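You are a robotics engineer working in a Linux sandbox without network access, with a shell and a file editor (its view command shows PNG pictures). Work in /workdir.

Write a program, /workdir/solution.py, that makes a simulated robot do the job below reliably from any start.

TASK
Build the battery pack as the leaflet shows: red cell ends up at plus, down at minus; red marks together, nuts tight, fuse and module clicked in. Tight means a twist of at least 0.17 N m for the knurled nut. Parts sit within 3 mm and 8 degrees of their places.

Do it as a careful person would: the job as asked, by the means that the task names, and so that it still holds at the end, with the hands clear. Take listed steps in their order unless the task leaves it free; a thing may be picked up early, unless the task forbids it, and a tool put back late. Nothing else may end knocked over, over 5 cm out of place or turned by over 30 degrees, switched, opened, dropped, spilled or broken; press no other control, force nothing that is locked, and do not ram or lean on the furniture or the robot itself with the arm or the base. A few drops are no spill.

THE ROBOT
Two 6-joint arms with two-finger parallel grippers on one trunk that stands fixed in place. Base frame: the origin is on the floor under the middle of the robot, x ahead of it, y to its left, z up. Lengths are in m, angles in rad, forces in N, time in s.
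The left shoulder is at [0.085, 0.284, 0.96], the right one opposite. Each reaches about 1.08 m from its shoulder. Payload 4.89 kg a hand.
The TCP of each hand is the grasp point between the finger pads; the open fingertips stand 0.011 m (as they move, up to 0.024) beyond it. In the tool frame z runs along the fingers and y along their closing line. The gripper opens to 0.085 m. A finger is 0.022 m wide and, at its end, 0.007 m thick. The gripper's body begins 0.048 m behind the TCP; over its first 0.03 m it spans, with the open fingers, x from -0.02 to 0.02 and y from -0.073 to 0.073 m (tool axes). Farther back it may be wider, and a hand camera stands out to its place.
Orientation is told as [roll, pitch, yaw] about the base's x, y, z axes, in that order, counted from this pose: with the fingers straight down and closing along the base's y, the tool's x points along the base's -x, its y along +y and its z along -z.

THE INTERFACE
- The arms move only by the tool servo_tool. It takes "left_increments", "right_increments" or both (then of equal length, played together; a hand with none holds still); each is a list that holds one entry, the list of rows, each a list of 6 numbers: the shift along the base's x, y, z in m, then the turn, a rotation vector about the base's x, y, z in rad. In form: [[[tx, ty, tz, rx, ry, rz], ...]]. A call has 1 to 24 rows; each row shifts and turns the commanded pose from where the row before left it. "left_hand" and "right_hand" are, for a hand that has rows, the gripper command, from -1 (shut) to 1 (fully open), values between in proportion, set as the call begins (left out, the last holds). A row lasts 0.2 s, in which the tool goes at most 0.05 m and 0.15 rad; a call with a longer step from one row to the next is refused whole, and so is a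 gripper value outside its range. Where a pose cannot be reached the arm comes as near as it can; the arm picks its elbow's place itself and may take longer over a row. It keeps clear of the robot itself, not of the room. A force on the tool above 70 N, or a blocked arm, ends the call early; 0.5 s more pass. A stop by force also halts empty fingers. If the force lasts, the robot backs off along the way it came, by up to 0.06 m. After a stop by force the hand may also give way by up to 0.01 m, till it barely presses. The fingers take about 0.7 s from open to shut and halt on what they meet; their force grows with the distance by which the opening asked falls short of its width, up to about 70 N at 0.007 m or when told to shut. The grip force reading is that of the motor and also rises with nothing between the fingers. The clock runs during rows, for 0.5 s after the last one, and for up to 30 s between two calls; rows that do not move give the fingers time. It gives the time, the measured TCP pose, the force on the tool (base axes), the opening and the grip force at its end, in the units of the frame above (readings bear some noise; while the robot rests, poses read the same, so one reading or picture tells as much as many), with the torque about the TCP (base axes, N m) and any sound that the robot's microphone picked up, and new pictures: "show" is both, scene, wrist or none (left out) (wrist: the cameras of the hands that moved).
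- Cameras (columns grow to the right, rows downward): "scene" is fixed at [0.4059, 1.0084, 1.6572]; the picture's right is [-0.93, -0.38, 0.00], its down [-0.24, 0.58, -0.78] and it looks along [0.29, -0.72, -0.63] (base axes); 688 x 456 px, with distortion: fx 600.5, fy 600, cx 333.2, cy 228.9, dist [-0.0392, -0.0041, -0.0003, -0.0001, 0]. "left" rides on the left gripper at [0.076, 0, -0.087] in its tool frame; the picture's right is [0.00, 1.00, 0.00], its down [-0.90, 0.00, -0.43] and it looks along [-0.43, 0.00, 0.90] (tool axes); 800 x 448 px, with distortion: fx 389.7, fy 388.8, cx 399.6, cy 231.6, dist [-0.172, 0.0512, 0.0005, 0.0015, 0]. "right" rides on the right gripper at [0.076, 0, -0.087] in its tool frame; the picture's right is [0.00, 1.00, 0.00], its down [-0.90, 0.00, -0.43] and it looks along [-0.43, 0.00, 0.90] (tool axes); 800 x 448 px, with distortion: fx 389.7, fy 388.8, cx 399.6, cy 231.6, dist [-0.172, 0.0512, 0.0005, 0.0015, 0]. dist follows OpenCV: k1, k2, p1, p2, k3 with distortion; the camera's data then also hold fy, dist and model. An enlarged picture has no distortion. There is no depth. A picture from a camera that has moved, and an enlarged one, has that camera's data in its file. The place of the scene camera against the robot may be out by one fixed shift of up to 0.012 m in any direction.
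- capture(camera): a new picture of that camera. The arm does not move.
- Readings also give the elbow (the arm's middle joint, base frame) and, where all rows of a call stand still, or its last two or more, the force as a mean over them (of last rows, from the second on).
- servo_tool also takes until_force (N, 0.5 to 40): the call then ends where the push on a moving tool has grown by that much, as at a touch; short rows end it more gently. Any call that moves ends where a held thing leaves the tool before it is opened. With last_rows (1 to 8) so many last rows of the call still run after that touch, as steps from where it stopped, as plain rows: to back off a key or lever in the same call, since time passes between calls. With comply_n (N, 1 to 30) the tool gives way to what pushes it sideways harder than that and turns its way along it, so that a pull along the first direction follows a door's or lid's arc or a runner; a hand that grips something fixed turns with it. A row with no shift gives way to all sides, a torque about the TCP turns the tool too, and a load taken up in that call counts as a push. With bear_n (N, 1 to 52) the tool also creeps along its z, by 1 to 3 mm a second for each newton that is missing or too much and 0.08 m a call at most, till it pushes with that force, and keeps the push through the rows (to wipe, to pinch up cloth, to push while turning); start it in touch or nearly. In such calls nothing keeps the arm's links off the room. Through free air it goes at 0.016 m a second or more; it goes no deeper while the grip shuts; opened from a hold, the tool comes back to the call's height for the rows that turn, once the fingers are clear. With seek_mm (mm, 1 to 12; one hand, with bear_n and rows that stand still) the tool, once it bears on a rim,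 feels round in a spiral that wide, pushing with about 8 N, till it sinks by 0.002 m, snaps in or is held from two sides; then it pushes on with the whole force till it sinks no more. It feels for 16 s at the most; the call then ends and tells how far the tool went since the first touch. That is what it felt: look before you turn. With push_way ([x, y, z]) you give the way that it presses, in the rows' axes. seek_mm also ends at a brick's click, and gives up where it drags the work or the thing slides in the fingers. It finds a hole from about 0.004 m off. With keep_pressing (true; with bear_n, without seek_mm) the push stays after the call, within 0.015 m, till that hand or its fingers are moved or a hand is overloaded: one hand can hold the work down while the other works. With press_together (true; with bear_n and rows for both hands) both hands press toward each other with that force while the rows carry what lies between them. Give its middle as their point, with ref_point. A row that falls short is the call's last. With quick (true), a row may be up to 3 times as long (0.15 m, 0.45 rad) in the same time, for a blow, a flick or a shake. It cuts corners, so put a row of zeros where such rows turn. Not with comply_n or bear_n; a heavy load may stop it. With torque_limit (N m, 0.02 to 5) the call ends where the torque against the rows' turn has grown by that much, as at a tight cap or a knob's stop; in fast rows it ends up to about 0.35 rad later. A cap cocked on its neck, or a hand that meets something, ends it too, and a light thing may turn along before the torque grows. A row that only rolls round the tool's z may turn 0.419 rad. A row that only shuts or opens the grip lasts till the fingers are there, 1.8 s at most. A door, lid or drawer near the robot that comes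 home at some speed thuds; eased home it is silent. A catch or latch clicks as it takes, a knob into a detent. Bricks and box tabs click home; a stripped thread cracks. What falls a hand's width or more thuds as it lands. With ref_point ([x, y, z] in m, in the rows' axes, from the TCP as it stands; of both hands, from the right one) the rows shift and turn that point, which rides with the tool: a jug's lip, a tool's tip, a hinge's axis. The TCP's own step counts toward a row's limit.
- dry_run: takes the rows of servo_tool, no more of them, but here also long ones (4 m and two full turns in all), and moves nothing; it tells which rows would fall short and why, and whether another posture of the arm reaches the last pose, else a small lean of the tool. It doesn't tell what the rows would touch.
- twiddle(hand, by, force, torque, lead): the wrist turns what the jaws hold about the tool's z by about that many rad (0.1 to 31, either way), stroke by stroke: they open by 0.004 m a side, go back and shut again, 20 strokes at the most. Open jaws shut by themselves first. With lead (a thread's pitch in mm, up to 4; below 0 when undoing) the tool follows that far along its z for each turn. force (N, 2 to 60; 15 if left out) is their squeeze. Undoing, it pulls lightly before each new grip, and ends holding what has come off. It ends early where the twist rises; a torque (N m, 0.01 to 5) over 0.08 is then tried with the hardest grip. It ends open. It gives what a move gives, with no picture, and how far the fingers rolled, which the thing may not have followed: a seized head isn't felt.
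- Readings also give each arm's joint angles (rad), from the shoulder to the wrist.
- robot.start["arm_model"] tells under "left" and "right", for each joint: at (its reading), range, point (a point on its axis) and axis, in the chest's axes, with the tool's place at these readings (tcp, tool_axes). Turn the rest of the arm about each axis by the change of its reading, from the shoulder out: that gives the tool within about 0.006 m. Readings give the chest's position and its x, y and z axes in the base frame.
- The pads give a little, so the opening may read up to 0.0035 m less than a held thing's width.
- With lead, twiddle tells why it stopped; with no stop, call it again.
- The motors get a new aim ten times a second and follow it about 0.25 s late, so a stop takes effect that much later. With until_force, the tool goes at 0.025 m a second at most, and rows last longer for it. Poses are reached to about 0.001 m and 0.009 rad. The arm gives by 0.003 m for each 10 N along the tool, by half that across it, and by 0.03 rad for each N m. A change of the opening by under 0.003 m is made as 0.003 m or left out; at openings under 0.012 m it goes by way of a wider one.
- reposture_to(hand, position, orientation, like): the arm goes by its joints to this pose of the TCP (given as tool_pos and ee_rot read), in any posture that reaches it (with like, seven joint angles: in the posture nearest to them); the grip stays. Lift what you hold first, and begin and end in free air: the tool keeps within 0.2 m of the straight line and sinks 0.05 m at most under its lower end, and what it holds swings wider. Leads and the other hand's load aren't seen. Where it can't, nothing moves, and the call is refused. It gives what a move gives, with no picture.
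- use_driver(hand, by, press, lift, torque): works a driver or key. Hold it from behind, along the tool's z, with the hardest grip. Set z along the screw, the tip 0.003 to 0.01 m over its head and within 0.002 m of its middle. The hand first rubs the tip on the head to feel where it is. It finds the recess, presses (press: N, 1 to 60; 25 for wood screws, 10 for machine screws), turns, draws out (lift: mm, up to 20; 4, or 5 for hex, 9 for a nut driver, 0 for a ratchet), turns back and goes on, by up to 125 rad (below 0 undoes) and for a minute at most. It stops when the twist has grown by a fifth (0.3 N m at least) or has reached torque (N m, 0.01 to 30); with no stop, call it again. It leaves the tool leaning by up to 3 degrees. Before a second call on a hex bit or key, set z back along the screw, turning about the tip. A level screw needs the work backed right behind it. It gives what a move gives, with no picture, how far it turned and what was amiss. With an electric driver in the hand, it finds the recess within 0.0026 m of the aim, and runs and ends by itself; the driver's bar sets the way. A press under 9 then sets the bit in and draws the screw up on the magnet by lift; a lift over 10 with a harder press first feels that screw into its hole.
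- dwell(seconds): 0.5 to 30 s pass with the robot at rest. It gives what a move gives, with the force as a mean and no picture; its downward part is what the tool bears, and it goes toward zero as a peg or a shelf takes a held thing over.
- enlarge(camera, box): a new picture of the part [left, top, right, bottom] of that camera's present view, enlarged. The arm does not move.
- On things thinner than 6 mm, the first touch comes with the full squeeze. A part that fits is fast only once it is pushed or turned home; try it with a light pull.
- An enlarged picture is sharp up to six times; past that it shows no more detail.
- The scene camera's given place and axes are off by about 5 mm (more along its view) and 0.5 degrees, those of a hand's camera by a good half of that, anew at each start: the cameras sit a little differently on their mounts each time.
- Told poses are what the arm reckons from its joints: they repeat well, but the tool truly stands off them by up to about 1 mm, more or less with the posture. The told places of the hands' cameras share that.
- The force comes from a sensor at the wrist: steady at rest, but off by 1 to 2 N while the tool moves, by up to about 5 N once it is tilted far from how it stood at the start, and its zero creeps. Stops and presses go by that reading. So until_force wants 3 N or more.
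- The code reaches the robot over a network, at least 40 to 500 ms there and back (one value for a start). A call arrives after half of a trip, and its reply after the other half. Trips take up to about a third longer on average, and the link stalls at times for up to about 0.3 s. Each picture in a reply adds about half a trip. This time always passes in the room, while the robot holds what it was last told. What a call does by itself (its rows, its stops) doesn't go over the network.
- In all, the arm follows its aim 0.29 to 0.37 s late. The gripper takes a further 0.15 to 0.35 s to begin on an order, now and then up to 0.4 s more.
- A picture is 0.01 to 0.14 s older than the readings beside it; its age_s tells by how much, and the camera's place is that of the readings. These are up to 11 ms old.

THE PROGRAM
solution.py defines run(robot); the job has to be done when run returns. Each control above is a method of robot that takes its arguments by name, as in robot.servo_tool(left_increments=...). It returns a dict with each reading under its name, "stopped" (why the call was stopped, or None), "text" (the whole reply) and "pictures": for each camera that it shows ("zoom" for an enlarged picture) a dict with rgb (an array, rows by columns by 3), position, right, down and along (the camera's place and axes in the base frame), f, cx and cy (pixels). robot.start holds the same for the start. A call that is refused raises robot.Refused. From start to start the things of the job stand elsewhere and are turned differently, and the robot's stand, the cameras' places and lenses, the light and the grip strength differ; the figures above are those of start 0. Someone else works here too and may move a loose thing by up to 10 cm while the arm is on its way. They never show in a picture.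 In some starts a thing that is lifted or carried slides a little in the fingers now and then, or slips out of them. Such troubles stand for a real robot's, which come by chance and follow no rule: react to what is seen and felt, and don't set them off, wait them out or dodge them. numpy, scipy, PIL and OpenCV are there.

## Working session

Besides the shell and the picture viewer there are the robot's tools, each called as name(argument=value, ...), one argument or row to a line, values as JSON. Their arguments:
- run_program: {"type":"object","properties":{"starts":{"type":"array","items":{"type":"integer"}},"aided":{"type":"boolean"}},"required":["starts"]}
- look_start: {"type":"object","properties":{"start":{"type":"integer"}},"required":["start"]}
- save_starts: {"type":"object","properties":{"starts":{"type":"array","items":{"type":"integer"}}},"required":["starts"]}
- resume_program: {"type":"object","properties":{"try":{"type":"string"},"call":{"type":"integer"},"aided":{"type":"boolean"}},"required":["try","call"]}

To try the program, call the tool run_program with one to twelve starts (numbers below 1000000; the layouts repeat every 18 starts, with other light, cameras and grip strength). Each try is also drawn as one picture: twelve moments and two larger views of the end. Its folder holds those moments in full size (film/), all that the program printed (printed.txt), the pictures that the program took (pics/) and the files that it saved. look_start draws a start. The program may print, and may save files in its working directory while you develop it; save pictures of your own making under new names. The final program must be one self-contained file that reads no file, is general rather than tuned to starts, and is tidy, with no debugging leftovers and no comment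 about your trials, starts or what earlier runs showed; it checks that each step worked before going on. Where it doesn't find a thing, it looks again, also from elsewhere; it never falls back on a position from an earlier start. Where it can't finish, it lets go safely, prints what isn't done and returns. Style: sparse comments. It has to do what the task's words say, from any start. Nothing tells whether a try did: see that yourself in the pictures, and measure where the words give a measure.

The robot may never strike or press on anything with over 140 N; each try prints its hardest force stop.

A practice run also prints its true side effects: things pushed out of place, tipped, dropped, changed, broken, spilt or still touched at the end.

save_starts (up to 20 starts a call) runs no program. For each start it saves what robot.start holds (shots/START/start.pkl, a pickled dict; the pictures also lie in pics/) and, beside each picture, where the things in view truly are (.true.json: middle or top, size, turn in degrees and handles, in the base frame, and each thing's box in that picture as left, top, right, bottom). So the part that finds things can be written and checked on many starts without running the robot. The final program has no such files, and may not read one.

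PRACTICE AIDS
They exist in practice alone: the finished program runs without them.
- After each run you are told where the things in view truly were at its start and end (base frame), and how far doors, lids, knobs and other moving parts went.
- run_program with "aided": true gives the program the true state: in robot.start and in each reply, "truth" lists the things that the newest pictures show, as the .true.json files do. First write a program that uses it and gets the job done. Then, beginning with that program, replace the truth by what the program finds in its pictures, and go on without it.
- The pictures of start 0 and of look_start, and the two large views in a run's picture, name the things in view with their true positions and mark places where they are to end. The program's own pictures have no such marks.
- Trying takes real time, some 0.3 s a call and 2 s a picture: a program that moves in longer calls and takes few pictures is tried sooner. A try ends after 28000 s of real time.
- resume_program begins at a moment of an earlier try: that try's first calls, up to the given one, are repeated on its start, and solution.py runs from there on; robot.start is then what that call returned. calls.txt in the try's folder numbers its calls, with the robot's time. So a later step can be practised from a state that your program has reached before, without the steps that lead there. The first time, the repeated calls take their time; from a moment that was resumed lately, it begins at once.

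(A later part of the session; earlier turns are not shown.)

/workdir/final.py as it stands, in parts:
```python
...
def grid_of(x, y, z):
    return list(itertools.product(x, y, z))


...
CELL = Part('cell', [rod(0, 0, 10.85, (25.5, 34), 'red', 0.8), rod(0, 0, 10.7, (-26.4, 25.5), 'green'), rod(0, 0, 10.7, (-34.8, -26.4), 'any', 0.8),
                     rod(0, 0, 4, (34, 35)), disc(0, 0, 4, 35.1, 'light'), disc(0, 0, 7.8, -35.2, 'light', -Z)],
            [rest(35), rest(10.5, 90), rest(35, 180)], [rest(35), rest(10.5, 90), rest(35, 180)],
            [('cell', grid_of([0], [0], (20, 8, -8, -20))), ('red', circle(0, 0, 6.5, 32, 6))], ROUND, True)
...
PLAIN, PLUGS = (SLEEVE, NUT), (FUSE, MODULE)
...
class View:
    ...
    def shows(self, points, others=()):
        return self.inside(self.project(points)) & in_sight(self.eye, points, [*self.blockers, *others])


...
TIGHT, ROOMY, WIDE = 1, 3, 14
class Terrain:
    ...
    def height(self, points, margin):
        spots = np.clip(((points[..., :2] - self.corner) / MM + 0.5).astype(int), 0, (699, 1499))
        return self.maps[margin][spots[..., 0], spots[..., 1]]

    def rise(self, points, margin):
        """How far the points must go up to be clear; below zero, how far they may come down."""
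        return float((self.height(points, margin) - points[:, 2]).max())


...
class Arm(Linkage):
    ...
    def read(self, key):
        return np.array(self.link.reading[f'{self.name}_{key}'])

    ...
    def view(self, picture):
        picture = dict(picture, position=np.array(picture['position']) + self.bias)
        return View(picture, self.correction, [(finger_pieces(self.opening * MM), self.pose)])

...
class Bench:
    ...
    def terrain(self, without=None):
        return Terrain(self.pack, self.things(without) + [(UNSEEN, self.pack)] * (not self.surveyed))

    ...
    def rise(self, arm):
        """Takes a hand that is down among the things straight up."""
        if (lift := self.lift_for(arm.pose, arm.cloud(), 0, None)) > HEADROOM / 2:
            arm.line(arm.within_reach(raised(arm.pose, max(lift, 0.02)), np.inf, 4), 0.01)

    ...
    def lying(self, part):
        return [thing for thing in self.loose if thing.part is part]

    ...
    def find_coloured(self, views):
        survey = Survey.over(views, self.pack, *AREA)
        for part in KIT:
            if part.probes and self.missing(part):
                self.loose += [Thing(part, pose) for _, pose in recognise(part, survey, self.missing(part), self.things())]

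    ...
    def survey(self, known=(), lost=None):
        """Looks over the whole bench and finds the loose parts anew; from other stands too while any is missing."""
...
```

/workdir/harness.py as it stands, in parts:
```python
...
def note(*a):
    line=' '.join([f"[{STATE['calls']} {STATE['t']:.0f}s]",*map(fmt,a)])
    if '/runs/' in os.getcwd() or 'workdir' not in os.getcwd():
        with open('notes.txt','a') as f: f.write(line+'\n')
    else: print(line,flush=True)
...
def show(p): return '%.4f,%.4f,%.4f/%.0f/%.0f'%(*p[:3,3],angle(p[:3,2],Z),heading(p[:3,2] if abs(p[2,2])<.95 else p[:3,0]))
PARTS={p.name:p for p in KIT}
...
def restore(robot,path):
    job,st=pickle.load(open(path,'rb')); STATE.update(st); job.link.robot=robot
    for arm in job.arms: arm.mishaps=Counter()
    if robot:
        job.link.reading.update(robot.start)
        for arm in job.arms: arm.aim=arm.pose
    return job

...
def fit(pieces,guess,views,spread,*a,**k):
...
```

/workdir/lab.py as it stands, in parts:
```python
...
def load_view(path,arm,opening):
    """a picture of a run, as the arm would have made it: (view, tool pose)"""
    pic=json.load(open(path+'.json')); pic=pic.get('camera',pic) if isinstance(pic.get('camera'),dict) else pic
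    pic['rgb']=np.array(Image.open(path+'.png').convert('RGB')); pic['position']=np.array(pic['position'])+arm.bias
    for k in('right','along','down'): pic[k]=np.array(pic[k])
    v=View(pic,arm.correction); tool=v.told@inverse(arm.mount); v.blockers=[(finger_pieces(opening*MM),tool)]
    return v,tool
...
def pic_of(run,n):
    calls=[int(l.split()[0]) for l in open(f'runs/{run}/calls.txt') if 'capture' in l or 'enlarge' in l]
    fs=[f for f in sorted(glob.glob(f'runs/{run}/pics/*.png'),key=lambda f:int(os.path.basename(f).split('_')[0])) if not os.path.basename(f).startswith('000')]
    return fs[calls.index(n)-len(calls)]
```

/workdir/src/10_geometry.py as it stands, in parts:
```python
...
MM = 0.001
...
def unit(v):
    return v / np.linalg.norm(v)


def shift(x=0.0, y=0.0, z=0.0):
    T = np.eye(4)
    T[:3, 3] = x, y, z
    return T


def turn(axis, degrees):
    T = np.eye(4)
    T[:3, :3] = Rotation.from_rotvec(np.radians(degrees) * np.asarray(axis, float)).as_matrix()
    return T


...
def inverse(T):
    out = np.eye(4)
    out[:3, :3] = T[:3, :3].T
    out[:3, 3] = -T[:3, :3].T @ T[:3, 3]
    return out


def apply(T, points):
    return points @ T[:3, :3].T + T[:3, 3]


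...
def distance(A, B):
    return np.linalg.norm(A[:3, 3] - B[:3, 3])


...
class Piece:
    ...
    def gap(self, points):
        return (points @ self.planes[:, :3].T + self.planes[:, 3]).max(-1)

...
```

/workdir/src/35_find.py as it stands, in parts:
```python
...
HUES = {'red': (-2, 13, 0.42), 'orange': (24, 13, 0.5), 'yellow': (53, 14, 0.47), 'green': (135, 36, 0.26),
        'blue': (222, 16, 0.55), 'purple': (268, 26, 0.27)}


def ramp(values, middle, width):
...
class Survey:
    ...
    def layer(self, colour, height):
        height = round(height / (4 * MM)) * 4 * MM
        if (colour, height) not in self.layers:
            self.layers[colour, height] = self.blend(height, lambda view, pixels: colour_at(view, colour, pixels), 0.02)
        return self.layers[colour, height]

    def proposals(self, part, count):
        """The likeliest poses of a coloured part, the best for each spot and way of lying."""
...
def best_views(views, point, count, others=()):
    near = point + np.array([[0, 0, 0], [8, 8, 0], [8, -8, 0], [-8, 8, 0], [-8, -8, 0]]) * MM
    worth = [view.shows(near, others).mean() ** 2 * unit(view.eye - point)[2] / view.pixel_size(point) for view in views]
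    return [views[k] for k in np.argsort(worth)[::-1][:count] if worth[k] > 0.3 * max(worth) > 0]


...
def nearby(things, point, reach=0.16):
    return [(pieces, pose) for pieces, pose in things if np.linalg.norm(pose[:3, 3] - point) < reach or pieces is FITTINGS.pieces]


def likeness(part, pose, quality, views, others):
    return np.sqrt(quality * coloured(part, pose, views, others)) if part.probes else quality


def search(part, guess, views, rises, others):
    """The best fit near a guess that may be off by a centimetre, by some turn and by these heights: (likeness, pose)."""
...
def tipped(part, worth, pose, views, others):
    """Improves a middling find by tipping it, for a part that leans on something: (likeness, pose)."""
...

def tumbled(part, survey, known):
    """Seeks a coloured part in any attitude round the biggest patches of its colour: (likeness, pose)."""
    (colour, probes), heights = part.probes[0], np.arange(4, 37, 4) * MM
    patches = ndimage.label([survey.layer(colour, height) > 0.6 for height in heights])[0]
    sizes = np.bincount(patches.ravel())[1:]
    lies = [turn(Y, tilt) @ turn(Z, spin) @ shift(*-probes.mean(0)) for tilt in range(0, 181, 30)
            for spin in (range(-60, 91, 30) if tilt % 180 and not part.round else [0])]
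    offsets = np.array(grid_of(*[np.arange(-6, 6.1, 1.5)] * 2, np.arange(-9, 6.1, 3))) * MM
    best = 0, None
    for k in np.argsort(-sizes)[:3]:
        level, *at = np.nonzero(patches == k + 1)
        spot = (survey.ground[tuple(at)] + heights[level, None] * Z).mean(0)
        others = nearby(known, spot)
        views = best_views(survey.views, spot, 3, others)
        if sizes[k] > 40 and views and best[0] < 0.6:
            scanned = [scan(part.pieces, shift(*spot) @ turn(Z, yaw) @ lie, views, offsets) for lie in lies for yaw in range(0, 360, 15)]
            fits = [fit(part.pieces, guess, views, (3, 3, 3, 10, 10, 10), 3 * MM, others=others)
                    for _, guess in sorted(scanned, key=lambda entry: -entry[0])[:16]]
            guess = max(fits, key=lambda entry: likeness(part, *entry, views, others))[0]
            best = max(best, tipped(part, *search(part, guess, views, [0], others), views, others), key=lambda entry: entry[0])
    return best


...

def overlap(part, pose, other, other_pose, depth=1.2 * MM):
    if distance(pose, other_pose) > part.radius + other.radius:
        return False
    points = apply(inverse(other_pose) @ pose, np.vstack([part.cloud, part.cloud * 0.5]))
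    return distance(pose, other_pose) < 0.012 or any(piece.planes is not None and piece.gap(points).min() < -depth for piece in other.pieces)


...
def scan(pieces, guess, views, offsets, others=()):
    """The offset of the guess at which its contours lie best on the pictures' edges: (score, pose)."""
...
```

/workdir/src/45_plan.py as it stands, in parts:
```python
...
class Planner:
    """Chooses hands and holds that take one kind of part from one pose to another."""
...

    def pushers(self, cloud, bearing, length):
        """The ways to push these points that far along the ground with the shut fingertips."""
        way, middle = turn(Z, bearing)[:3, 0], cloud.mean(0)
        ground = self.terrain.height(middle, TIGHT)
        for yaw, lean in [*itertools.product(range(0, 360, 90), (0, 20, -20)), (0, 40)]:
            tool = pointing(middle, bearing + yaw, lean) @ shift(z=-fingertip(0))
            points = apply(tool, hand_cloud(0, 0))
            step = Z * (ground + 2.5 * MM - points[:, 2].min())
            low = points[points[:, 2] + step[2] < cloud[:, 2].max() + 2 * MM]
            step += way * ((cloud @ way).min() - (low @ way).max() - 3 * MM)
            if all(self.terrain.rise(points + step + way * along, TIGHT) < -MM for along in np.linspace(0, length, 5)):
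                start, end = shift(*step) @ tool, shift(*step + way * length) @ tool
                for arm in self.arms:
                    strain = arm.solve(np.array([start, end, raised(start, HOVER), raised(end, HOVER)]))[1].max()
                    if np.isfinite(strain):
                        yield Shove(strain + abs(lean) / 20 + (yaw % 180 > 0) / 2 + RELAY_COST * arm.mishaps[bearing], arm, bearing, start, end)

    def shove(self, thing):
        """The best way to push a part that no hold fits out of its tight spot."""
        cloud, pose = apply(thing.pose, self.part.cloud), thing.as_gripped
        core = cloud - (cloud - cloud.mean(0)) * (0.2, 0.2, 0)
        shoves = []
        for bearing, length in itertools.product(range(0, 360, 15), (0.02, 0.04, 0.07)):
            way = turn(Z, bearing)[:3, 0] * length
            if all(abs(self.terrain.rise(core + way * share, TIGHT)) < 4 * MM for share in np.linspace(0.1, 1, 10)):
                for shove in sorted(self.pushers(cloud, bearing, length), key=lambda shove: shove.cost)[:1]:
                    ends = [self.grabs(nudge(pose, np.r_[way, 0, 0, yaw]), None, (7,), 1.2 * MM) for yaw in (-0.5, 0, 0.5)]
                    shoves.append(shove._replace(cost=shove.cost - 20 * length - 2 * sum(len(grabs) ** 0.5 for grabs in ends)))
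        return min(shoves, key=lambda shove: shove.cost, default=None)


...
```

```bash
cd /workdir && python3 - <<'E'
import re
p='src/35_find.py'; s=open(p).read()
a=s.index('def tumbled('); b=s.index('def overlap(')
s=s[:a]+'''def patches(survey, colour, known):
    """The middles of the patches of this colour that no known thing accounts for, the biggest first."""
    heights = np.arange(4, 37, 4) * MM
    labels = ndimage.label([survey.layer(colour, height) > 0.6 for height in heights])[0]
    sizes = np.bincount(labels.ravel())[1:]
    for k in np.argsort(-sizes)[:(sizes > 40).sum()]:
        level, *at = np.nonzero(labels == k + 1)
        spot = (survey.ground[tuple(at)] + heights[level, None] * Z).mean(0)
        if all(piece.planes is None or piece.gap(apply(inverse(pose), spot)) > 0 for pieces, pose in nearby(known, spot) for piece in pieces):
            yield spot


def tumbled(part, survey, known):
    """Seeks a small coloured part in any attitude, as it may have fallen: [(likeness, pose)], if it is found."""
    colour, probes = part.probes[0]
    lies = [turn(Z, yaw) @ turn(Y, tilt) @ turn(Z, spin) @ shift(*-probes.mean(0)) for tilt in range(0, 181, 30)
            for spin in (range(-60, 91, 30) if tilt % 180 and not part.round else [0]) for yaw in range(0, 360, 15)]
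    offsets = np.array(grid_of(*[np.arange(-6, 6.1, 1.5)] * 2, np.arange(-9, 6.1, 3))) * MM
    for spot in itertools.islice(patches(survey, colour, known), 5):
        others = nearby(known, spot)
        if views := best_views(survey.views, spot, 3, others):
            scanned = sorted((scan(part.pieces, shift(*spot) @ lie, views, offsets) for lie in lies), key=lambda entry: -entry[0])
            fits = [fit(part.pieces, guess, views, (3, 3, 3, 10, 10, 10), 3 * MM, others=others) for _, guess in scanned[:16]]
            guess = max(fits, key=lambda entry: likeness(part, *entry, views, others))[0]
            worth, pose = tipped(part, *search(part, guess, views, [0], others), views, others)
            if worth > SURE and in_plain_sight(part, pose, views, others):
                return [(worth, pose)]
    return []


def in_plain_sight(part, pose, views, others):
    return max(view.shows(apply(pose, part.cloud[::5]), others).mean() for view in views) > 0.5


def is_known(part, pose, known):
    return any(pieces is part.pieces and distance(pose, other) < 0.014 for pieces, other in known)


def distinct(part, finds, known):
    kept = []
    for worth, pose in sorted(finds, key=lambda entry: -entry[0]):
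        if worth > 0.45 and not is_known(part, pose, known) and not any(overlap(part, pose, part, other) for _, other in kept):
            kept.append((worth, pose))
    return kept


def recognise(part, survey, count, known=()):
    """Up to count poses of a coloured part that the pictures bear out, besides the known ones."""
    finds = []
    for _, guess in survey.proposals(part, count + 3 + sum(pieces is part.pieces for pieces, _ in known)):
        if is_known(part, guess, known) or any(worth > SURE and overlap(part, guess, part, pose) for worth, pose in finds):
            continue
        others = nearby(known, guess[:3, 3])
        if views := best_views(survey.views, guess[:3, 3], 3, others):
            worth, pose = tipped(part, *search(part, guess, views, (-10, -5, 0, 5, 10), others), views, others)
            if in_plain_sight(part, pose, views, others):
                finds.append((worth, pose))
    sure = [(part.pieces, pose) for worth, pose in distinct(part, finds, known) if worth > SURE]
    if len(sure) < count and part in (CELL, *PLUGS):
        finds += tumbled(part, survey, [*known, *sure])
        note('tumbled', part.name, [(round(worth, 2), show(pose)) for worth, pose in distinct(part, finds, known)[len(sure):]])
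    return distinct(part, finds, known)[:count]


'''+s[b:]
s=s.replace("""        'blue': (222, 16, 0.55), 'purple': (268, 26, 0.27)}
""","""        'blue': (222, 16, 0.55), 'purple': (268, 26, 0.27)}
SURE = 0.6
""")
open(p,'w').write(s)

p='src/45_plan.py'; s=open(p).read()
s=s.replace('''    def pushers(self, cloud, bearing, length):
        """The ways to push these points that far along the ground with the shut fingertips."""
        way, middle = turn(Z, bearing)[:3, 0], cloud.mean(0)
        ground = self.terrain.height(middle, TIGHT)
''','''    def pushers(self, cloud, bearing, length, level):
        """The ways to push these points that far with the shut fingertips, just above this level."""
        way, middle = turn(Z, bearing)[:3, 0], cloud.mean(0)
''').replace("step = Z * (ground + 2.5 * MM","step = Z * (level + 2.5 * MM")
s=s.replace('''    def shove(self, thing):
        """The best way to push a part that no hold fits out of its tight spot."""
        cloud, pose = apply(thing.pose, self.part.cloud), thing.as_gripped
        core = cloud - (cloud - cloud.mean(0)) * (0.2, 0.2, 0)
        shoves = []
''','''    def topplings(self, thing):
        """The ways to tip a plug that stands on an edge onto a face."""
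        cloud = apply(thing.pose, self.part.cloud)
        foot, half = np.r_[cloud.mean(0)[:2], thing.bottom], self.part.cloud[:, 0].max()
        for way in thing.pose[:3, 0], -thing.pose[:3, 0]:
            landing = apply(shift(*foot + half * (way + Z)) @ turn(unit(np.cross(Z, way)), 90), cloud - foot)
            cramped = 200 * max(self.terrain.rise(landing, ROOMY), 0) + 50 * max(self.terrain.rise(landing, WIDE), 0)
            for shove in self.pushers(cloud, round(np.degrees(np.arctan2(way[1], way[0]))), 0.022, cloud[:, 2].max() - 9 * MM):
                yield shove._replace(cost=shove.cost + cramped)

    def shove(self, thing):
        """The best way to push a part that no hold fits over, or out of its tight spot."""
        if self.part in PLUGS and abs(thing.pose[2, 0]) < 0.5 and (shoves := list(self.topplings(thing))):
            return min(shoves, key=lambda shove: shove.cost)
        cloud, pose = apply(thing.pose, self.part.cloud), thing.as_gripped
        core = cloud - (cloud - cloud.mean(0)) * (0.2, 0.2, 0)
        shoves, ground = [], self.terrain.height(cloud.mean(0), TIGHT)
''').replace("self.pushers(cloud, bearing, length), key","self.pushers(cloud, bearing, length, ground), key")
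open(p,'w').write(s)
E
python3 build.py; sed -n '/^class Piece/,/^def box/p' src/10_geometry.py
cat > t73.py <<'E'
from lab import *
run,ck=sys.argv[1:3]; part=PARTS[sys.argv[3]]; calls=list(map(int,sys.argv[4:]))
job=restore(None,f'runs/{run}/ck{ck}.pkl')
views=[]
for n in calls:
    f=pic_of(run,n); views.append(load_view(f[:-4],job.arms['right' in f.split('/')[-1]],85)[0])
job.loose=[]
t=time.time(); job.find_coloured(views); print([(t.part.name,show(t.pose)) for t in job.loose],time.time()-t)
th=job.lying(part)[0]; job.surveyed=True
s=Planner(part,job.arms,job.pack,job.terrain(th)).shove(th); print(s.cost,s.arm.name,s.bearing,show(s.start),show(s.end))
E
python3 t73.py 057_start215 988 module 999 1001 1003 1005 1007 1009 1012 1014 1016 1018
```

```text
undefined: set()
never used: set()
2266 lines; longest 155
class Piece:
    """A convex solid, or a flat marking that shows from the side it faces. A solid hides nothing within its slack."""

    def __init__(self, points, colour=None, facing=None, slack=0.5):
        self.points = np.asarray(points, float) * MM
        self.colour, self.facing, self.slack, self.planes = colour, facing, slack * MM, None
        self.centre = self.points.mean(0)
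        self.radius = np.linalg.norm(self.points - self.centre, axis=1).max()
        if facing is None:
            self.planes = np.unique(ConvexHull(self.points).equations.round(6), axis=0)

    def moved(self, pose):
        return Piece(apply(pose, self.points) / MM, self.colour, None if self.facing is None else pose[:3, :3] @ self.facing, self.slack / MM)

    def gap(self, points):
        return (points @ self.planes[:, :3].T + self.planes[:, 3]).max(-1)

    def hides(self, eye, points):
        start = self.planes[:, :3] @ eye + self.planes[:, 3] + self.slack
        end = points @ self.planes[:, :3].T + self.planes[:, 3] + self.slack
        with np.errstate(divide='ignore', invalid='ignore'):
            cut = start / (start - end)
        enter = np.where((start > 0) & (end <= 0), cut, 0).max(1)
        leave = np.where((start <= 0) & (end > 0), cut, 1).min(1)
        return (enter < leave) & ~((start > 0) & (end > 0)).any(1)


def box(x, y, z, colour=None, bevel=0.0, slack=0.5):
[988 2099s] tumbled module ((0.83 0.7349,-0.3150,0.7671/90/94))
[('module', '0.7349,-0.3150,0.7671/90/94')] 13.441566705703735
0.4832222950160397 right -176 0.7542,-0.3029,0.8019/180/-176 0.7322,-0.3045,0.8019/180/-176
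```

```bash
cd /workdir && ls && cat dev.sh full.sh
```

```text
__pycache__
bp.py
build.py
corr1.pkl
data
dev.py
dev.sh
exp1.py
exp2.py
final.py
fits
full.sh
harness.py
kin.py
lab.py
lg.sh
m1.py
m2.py
m3.py
mkdata.py
mont.py
pics
rect.py
runs
sf.py
shots
solution.py
src
src_bak_024
src_bak_030
src_bak_042
src_bak_043
src_bak_048
src_bak_050
src_bak_053
start0
t1.py
t10.py
t11.py
t12.py
t13.py
t14.py
t15.py
t16.py
t17.py
t18.py
t19.py
t2.py
t20.py
t21.py
t22.py
t23.py
t24.py
t25.py
t26.py
t27.py
t28.py
t29.py
t3.py
t30.py
t31.py
t32.py
t33.py
t34.py
t35.py
t36.py
t37.py
t38.py
t39.py
t4.py
t40.py
t41.py
t42.py
t43.py
t44.py
t45.py
t46.py
t47.py
t48.py
t49.py
t5.py
t50.py
t51.py
t52.py
t53.py
t54.py
t55.py
t56.py
t57.py
t58.py
t59.py
t6.py
t60.py
t61.py
t62.py
t63.py
t64.py
t65.py
t66.py
t67.py
t68.py
t69.py
t7.py
t70.py
t71.py
t72.py
t73.py
t74.py
t8.py
t9.py
tsurvey.py
#!/bin/bash
# dev.sh CKPATH UPTO : solution.py that goes on from a checkpoint
cat > /workdir/solution.py <<F
import sys; sys.path.insert(0,'/workdir')
from harness import *
def run(robot):
    job=restore(robot,'/workdir/runs/$1'); STATE['record']=True; $3
    try:
        for seat in seats(job.plus_columns)[len(job.built):$2]:
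            job.achieve(seat); checkpoint(job)
    except Trouble as e: note('TROUBLE',e)
    finally: timing()
F
cd /workdir && python3 -c "import harness"
#!/bin/bash
# solution.py = the real run() with notes and checkpoints
cat > /workdir/solution.py <<F
import sys; sys.path.insert(0,'/workdir')
import harness
def run(robot):
    harness.STATE['record']=True
    harness.whole(robot)
F
cd /workdir && python3 -c "import harness"
```

```bash
cd /workdir && cat tsurvey.py && wc -l src/*.py
```

```text
"""offline survey test on data/s*.pkl"""
from lab import *
import harness
NAMES={'battery cell':CELL,'nylon sleeve':SLEEVE,'knurled nut':NUT,'cell spacer':SPACER,'contact plate':PLATE,'side guard':GUARD}
class B(Bench):
    def __init__(s,pack): s.pack=pack; s.arms=[]; s.loose=[]; s.built=[]
    def close_ups(s,*a): return []
log=[]
harness.note=lambda *a: log.append(a) if a[0]=='spot' else None
_rec=harness.recognise
def rec(part,*a):
    r=_rec(part,*a); W[part.name]=min([w for w,_ in r],default=0); return r
harness.recognise=rec
for s in sys.argv[1:]:
    views,pack,truth=pickle.load(open(f'data/s{s}.pkl','rb')); b=B(pack); t=time.time(); W={}; log.clear()
    b.find_coloured(views); t1=time.time(); b.find_plain(views)
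    def err(th):
        c=[np.array(t['centre']) for t in truth if NAMES.get(t['name']) is th.part]
        return min((np.linalg.norm((x-th.pose[:3,3])[:2]) for x in c),default=0)*1000
    print(s,'missing',[p.name for p in KIT for _ in range(b.missing(p))],'worst',{k:round(float(w),2) for k,w in W.items()},'off',[(th.part.name,round(err(th))) for th in b.loose if err(th)>3],
          'tilts',[(th.part.name,round(min(angle(th.pose[:3,2],Z)%90,90-angle(th.pose[:3,2],Z)%90))) for th in b.loose if 3<angle(th.pose[:3,2],Z)%90<87],f'{t1-t:.0f}+{time.time()-t1:.0f}s',flush=True)
   134 src/10_geometry.py
   174 src/20_parts.py
    99 src/25_holds.py
   180 src/30_vision.py
   419 src/35_find.py
   112 src/38_reach.py
   189 src/40_arm.py
   206 src/45_plan.py
   247 src/50_bench.py
   541 src/60_job.py
  2301 total
```

```bash
cd /workdir && time python3 tsurvey.py 0 2 3 4 5 6 8 9 12 13 16 17 2>&1 | tail -20
```

```text
0 missing ['nut'] worst {'plate': 0.95, 'spacer': 0.83, 'guard': 0.82, 'cell': 0.76, 'fuse': 0.91, 'module': 0.87} off [] tilts [('spacer', 3)] 19+12s
2 missing [] worst {'plate': 0.94, 'spacer': 0.87, 'guard': 0.81, 'cell': 0.71, 'fuse': 0.91, 'module': 0.91} off [] tilts [] 22+6s
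3 missing ['nut'] worst {'plate': 0.96, 'spacer': 0.85, 'guard': 0.84, 'cell': 0.76, 'fuse': 0.77, 'module': 0.93} off [] tilts [] 20+11s
4 missing [] worst {'plate': 0.91, 'spacer': 0.7, 'guard': 0.82, 'cell': 0.72, 'fuse': 0.96, 'module': 0.88} off [] tilts [] 20+6s
5 missing ['nut'] worst {'plate': 0.93, 'spacer': 0.82, 'guard': 0.78, 'cell': 0.72, 'fuse': 0.81, 'module': 0.89} off [] tilts [('nut', 4)] 21+10s
6 missing ['nut'] worst {'plate': 0.94, 'spacer': 0.73, 'guard': 0.81, 'cell': 0.75, 'fuse': 0.87, 'module': 0.84} off [] tilts [] 16+10s
8 missing ['sleeve'] worst {'plate': 0.92, 'spacer': 0.75, 'guard': 0.76, 'cell': 0.55, 'fuse': 0.88, 'module': 0.73} off [] tilts [] 29+12s
9 missing [] worst {'plate': 0.94, 'spacer': 0.73, 'guard': 0.77, 'cell': 0.73, 'fuse': 0.92, 'module': 0.83} off [] tilts [] 22+6s
12 missing [] worst {'plate': 0.92, 'spacer': 0.67, 'guard': 0.78, 'cell': 0.76, 'fuse': 0.94, 'module': 0.9} off [] tilts [] 22+6s
13 missing ['sleeve'] worst {'plate': 0.91, 'spacer': 0.79, 'guard': 0.78, 'cell': 0.74, 'fuse': 0.95, 'module': 0.9} off [] tilts [] 21+11s
16 missing ['nut'] worst {'plate': 0.97, 'spacer': 0.78, 'guard': 0.85, 'cell': 0.75, 'fuse': 0.72, 'module': 0.82} off [] tilts [] 19+10s
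17 missing ['nut'] worst {'plate': 0.96, 'spacer': 0.86, 'guard': 0.78, 'cell': 0.79, 'fuse': 0.91, 'module': 0.83} off [] tilts [('spacer', 4)] 21+10s
real	6m3.820s
user	6m37.300s
sys	0m4.868s
```

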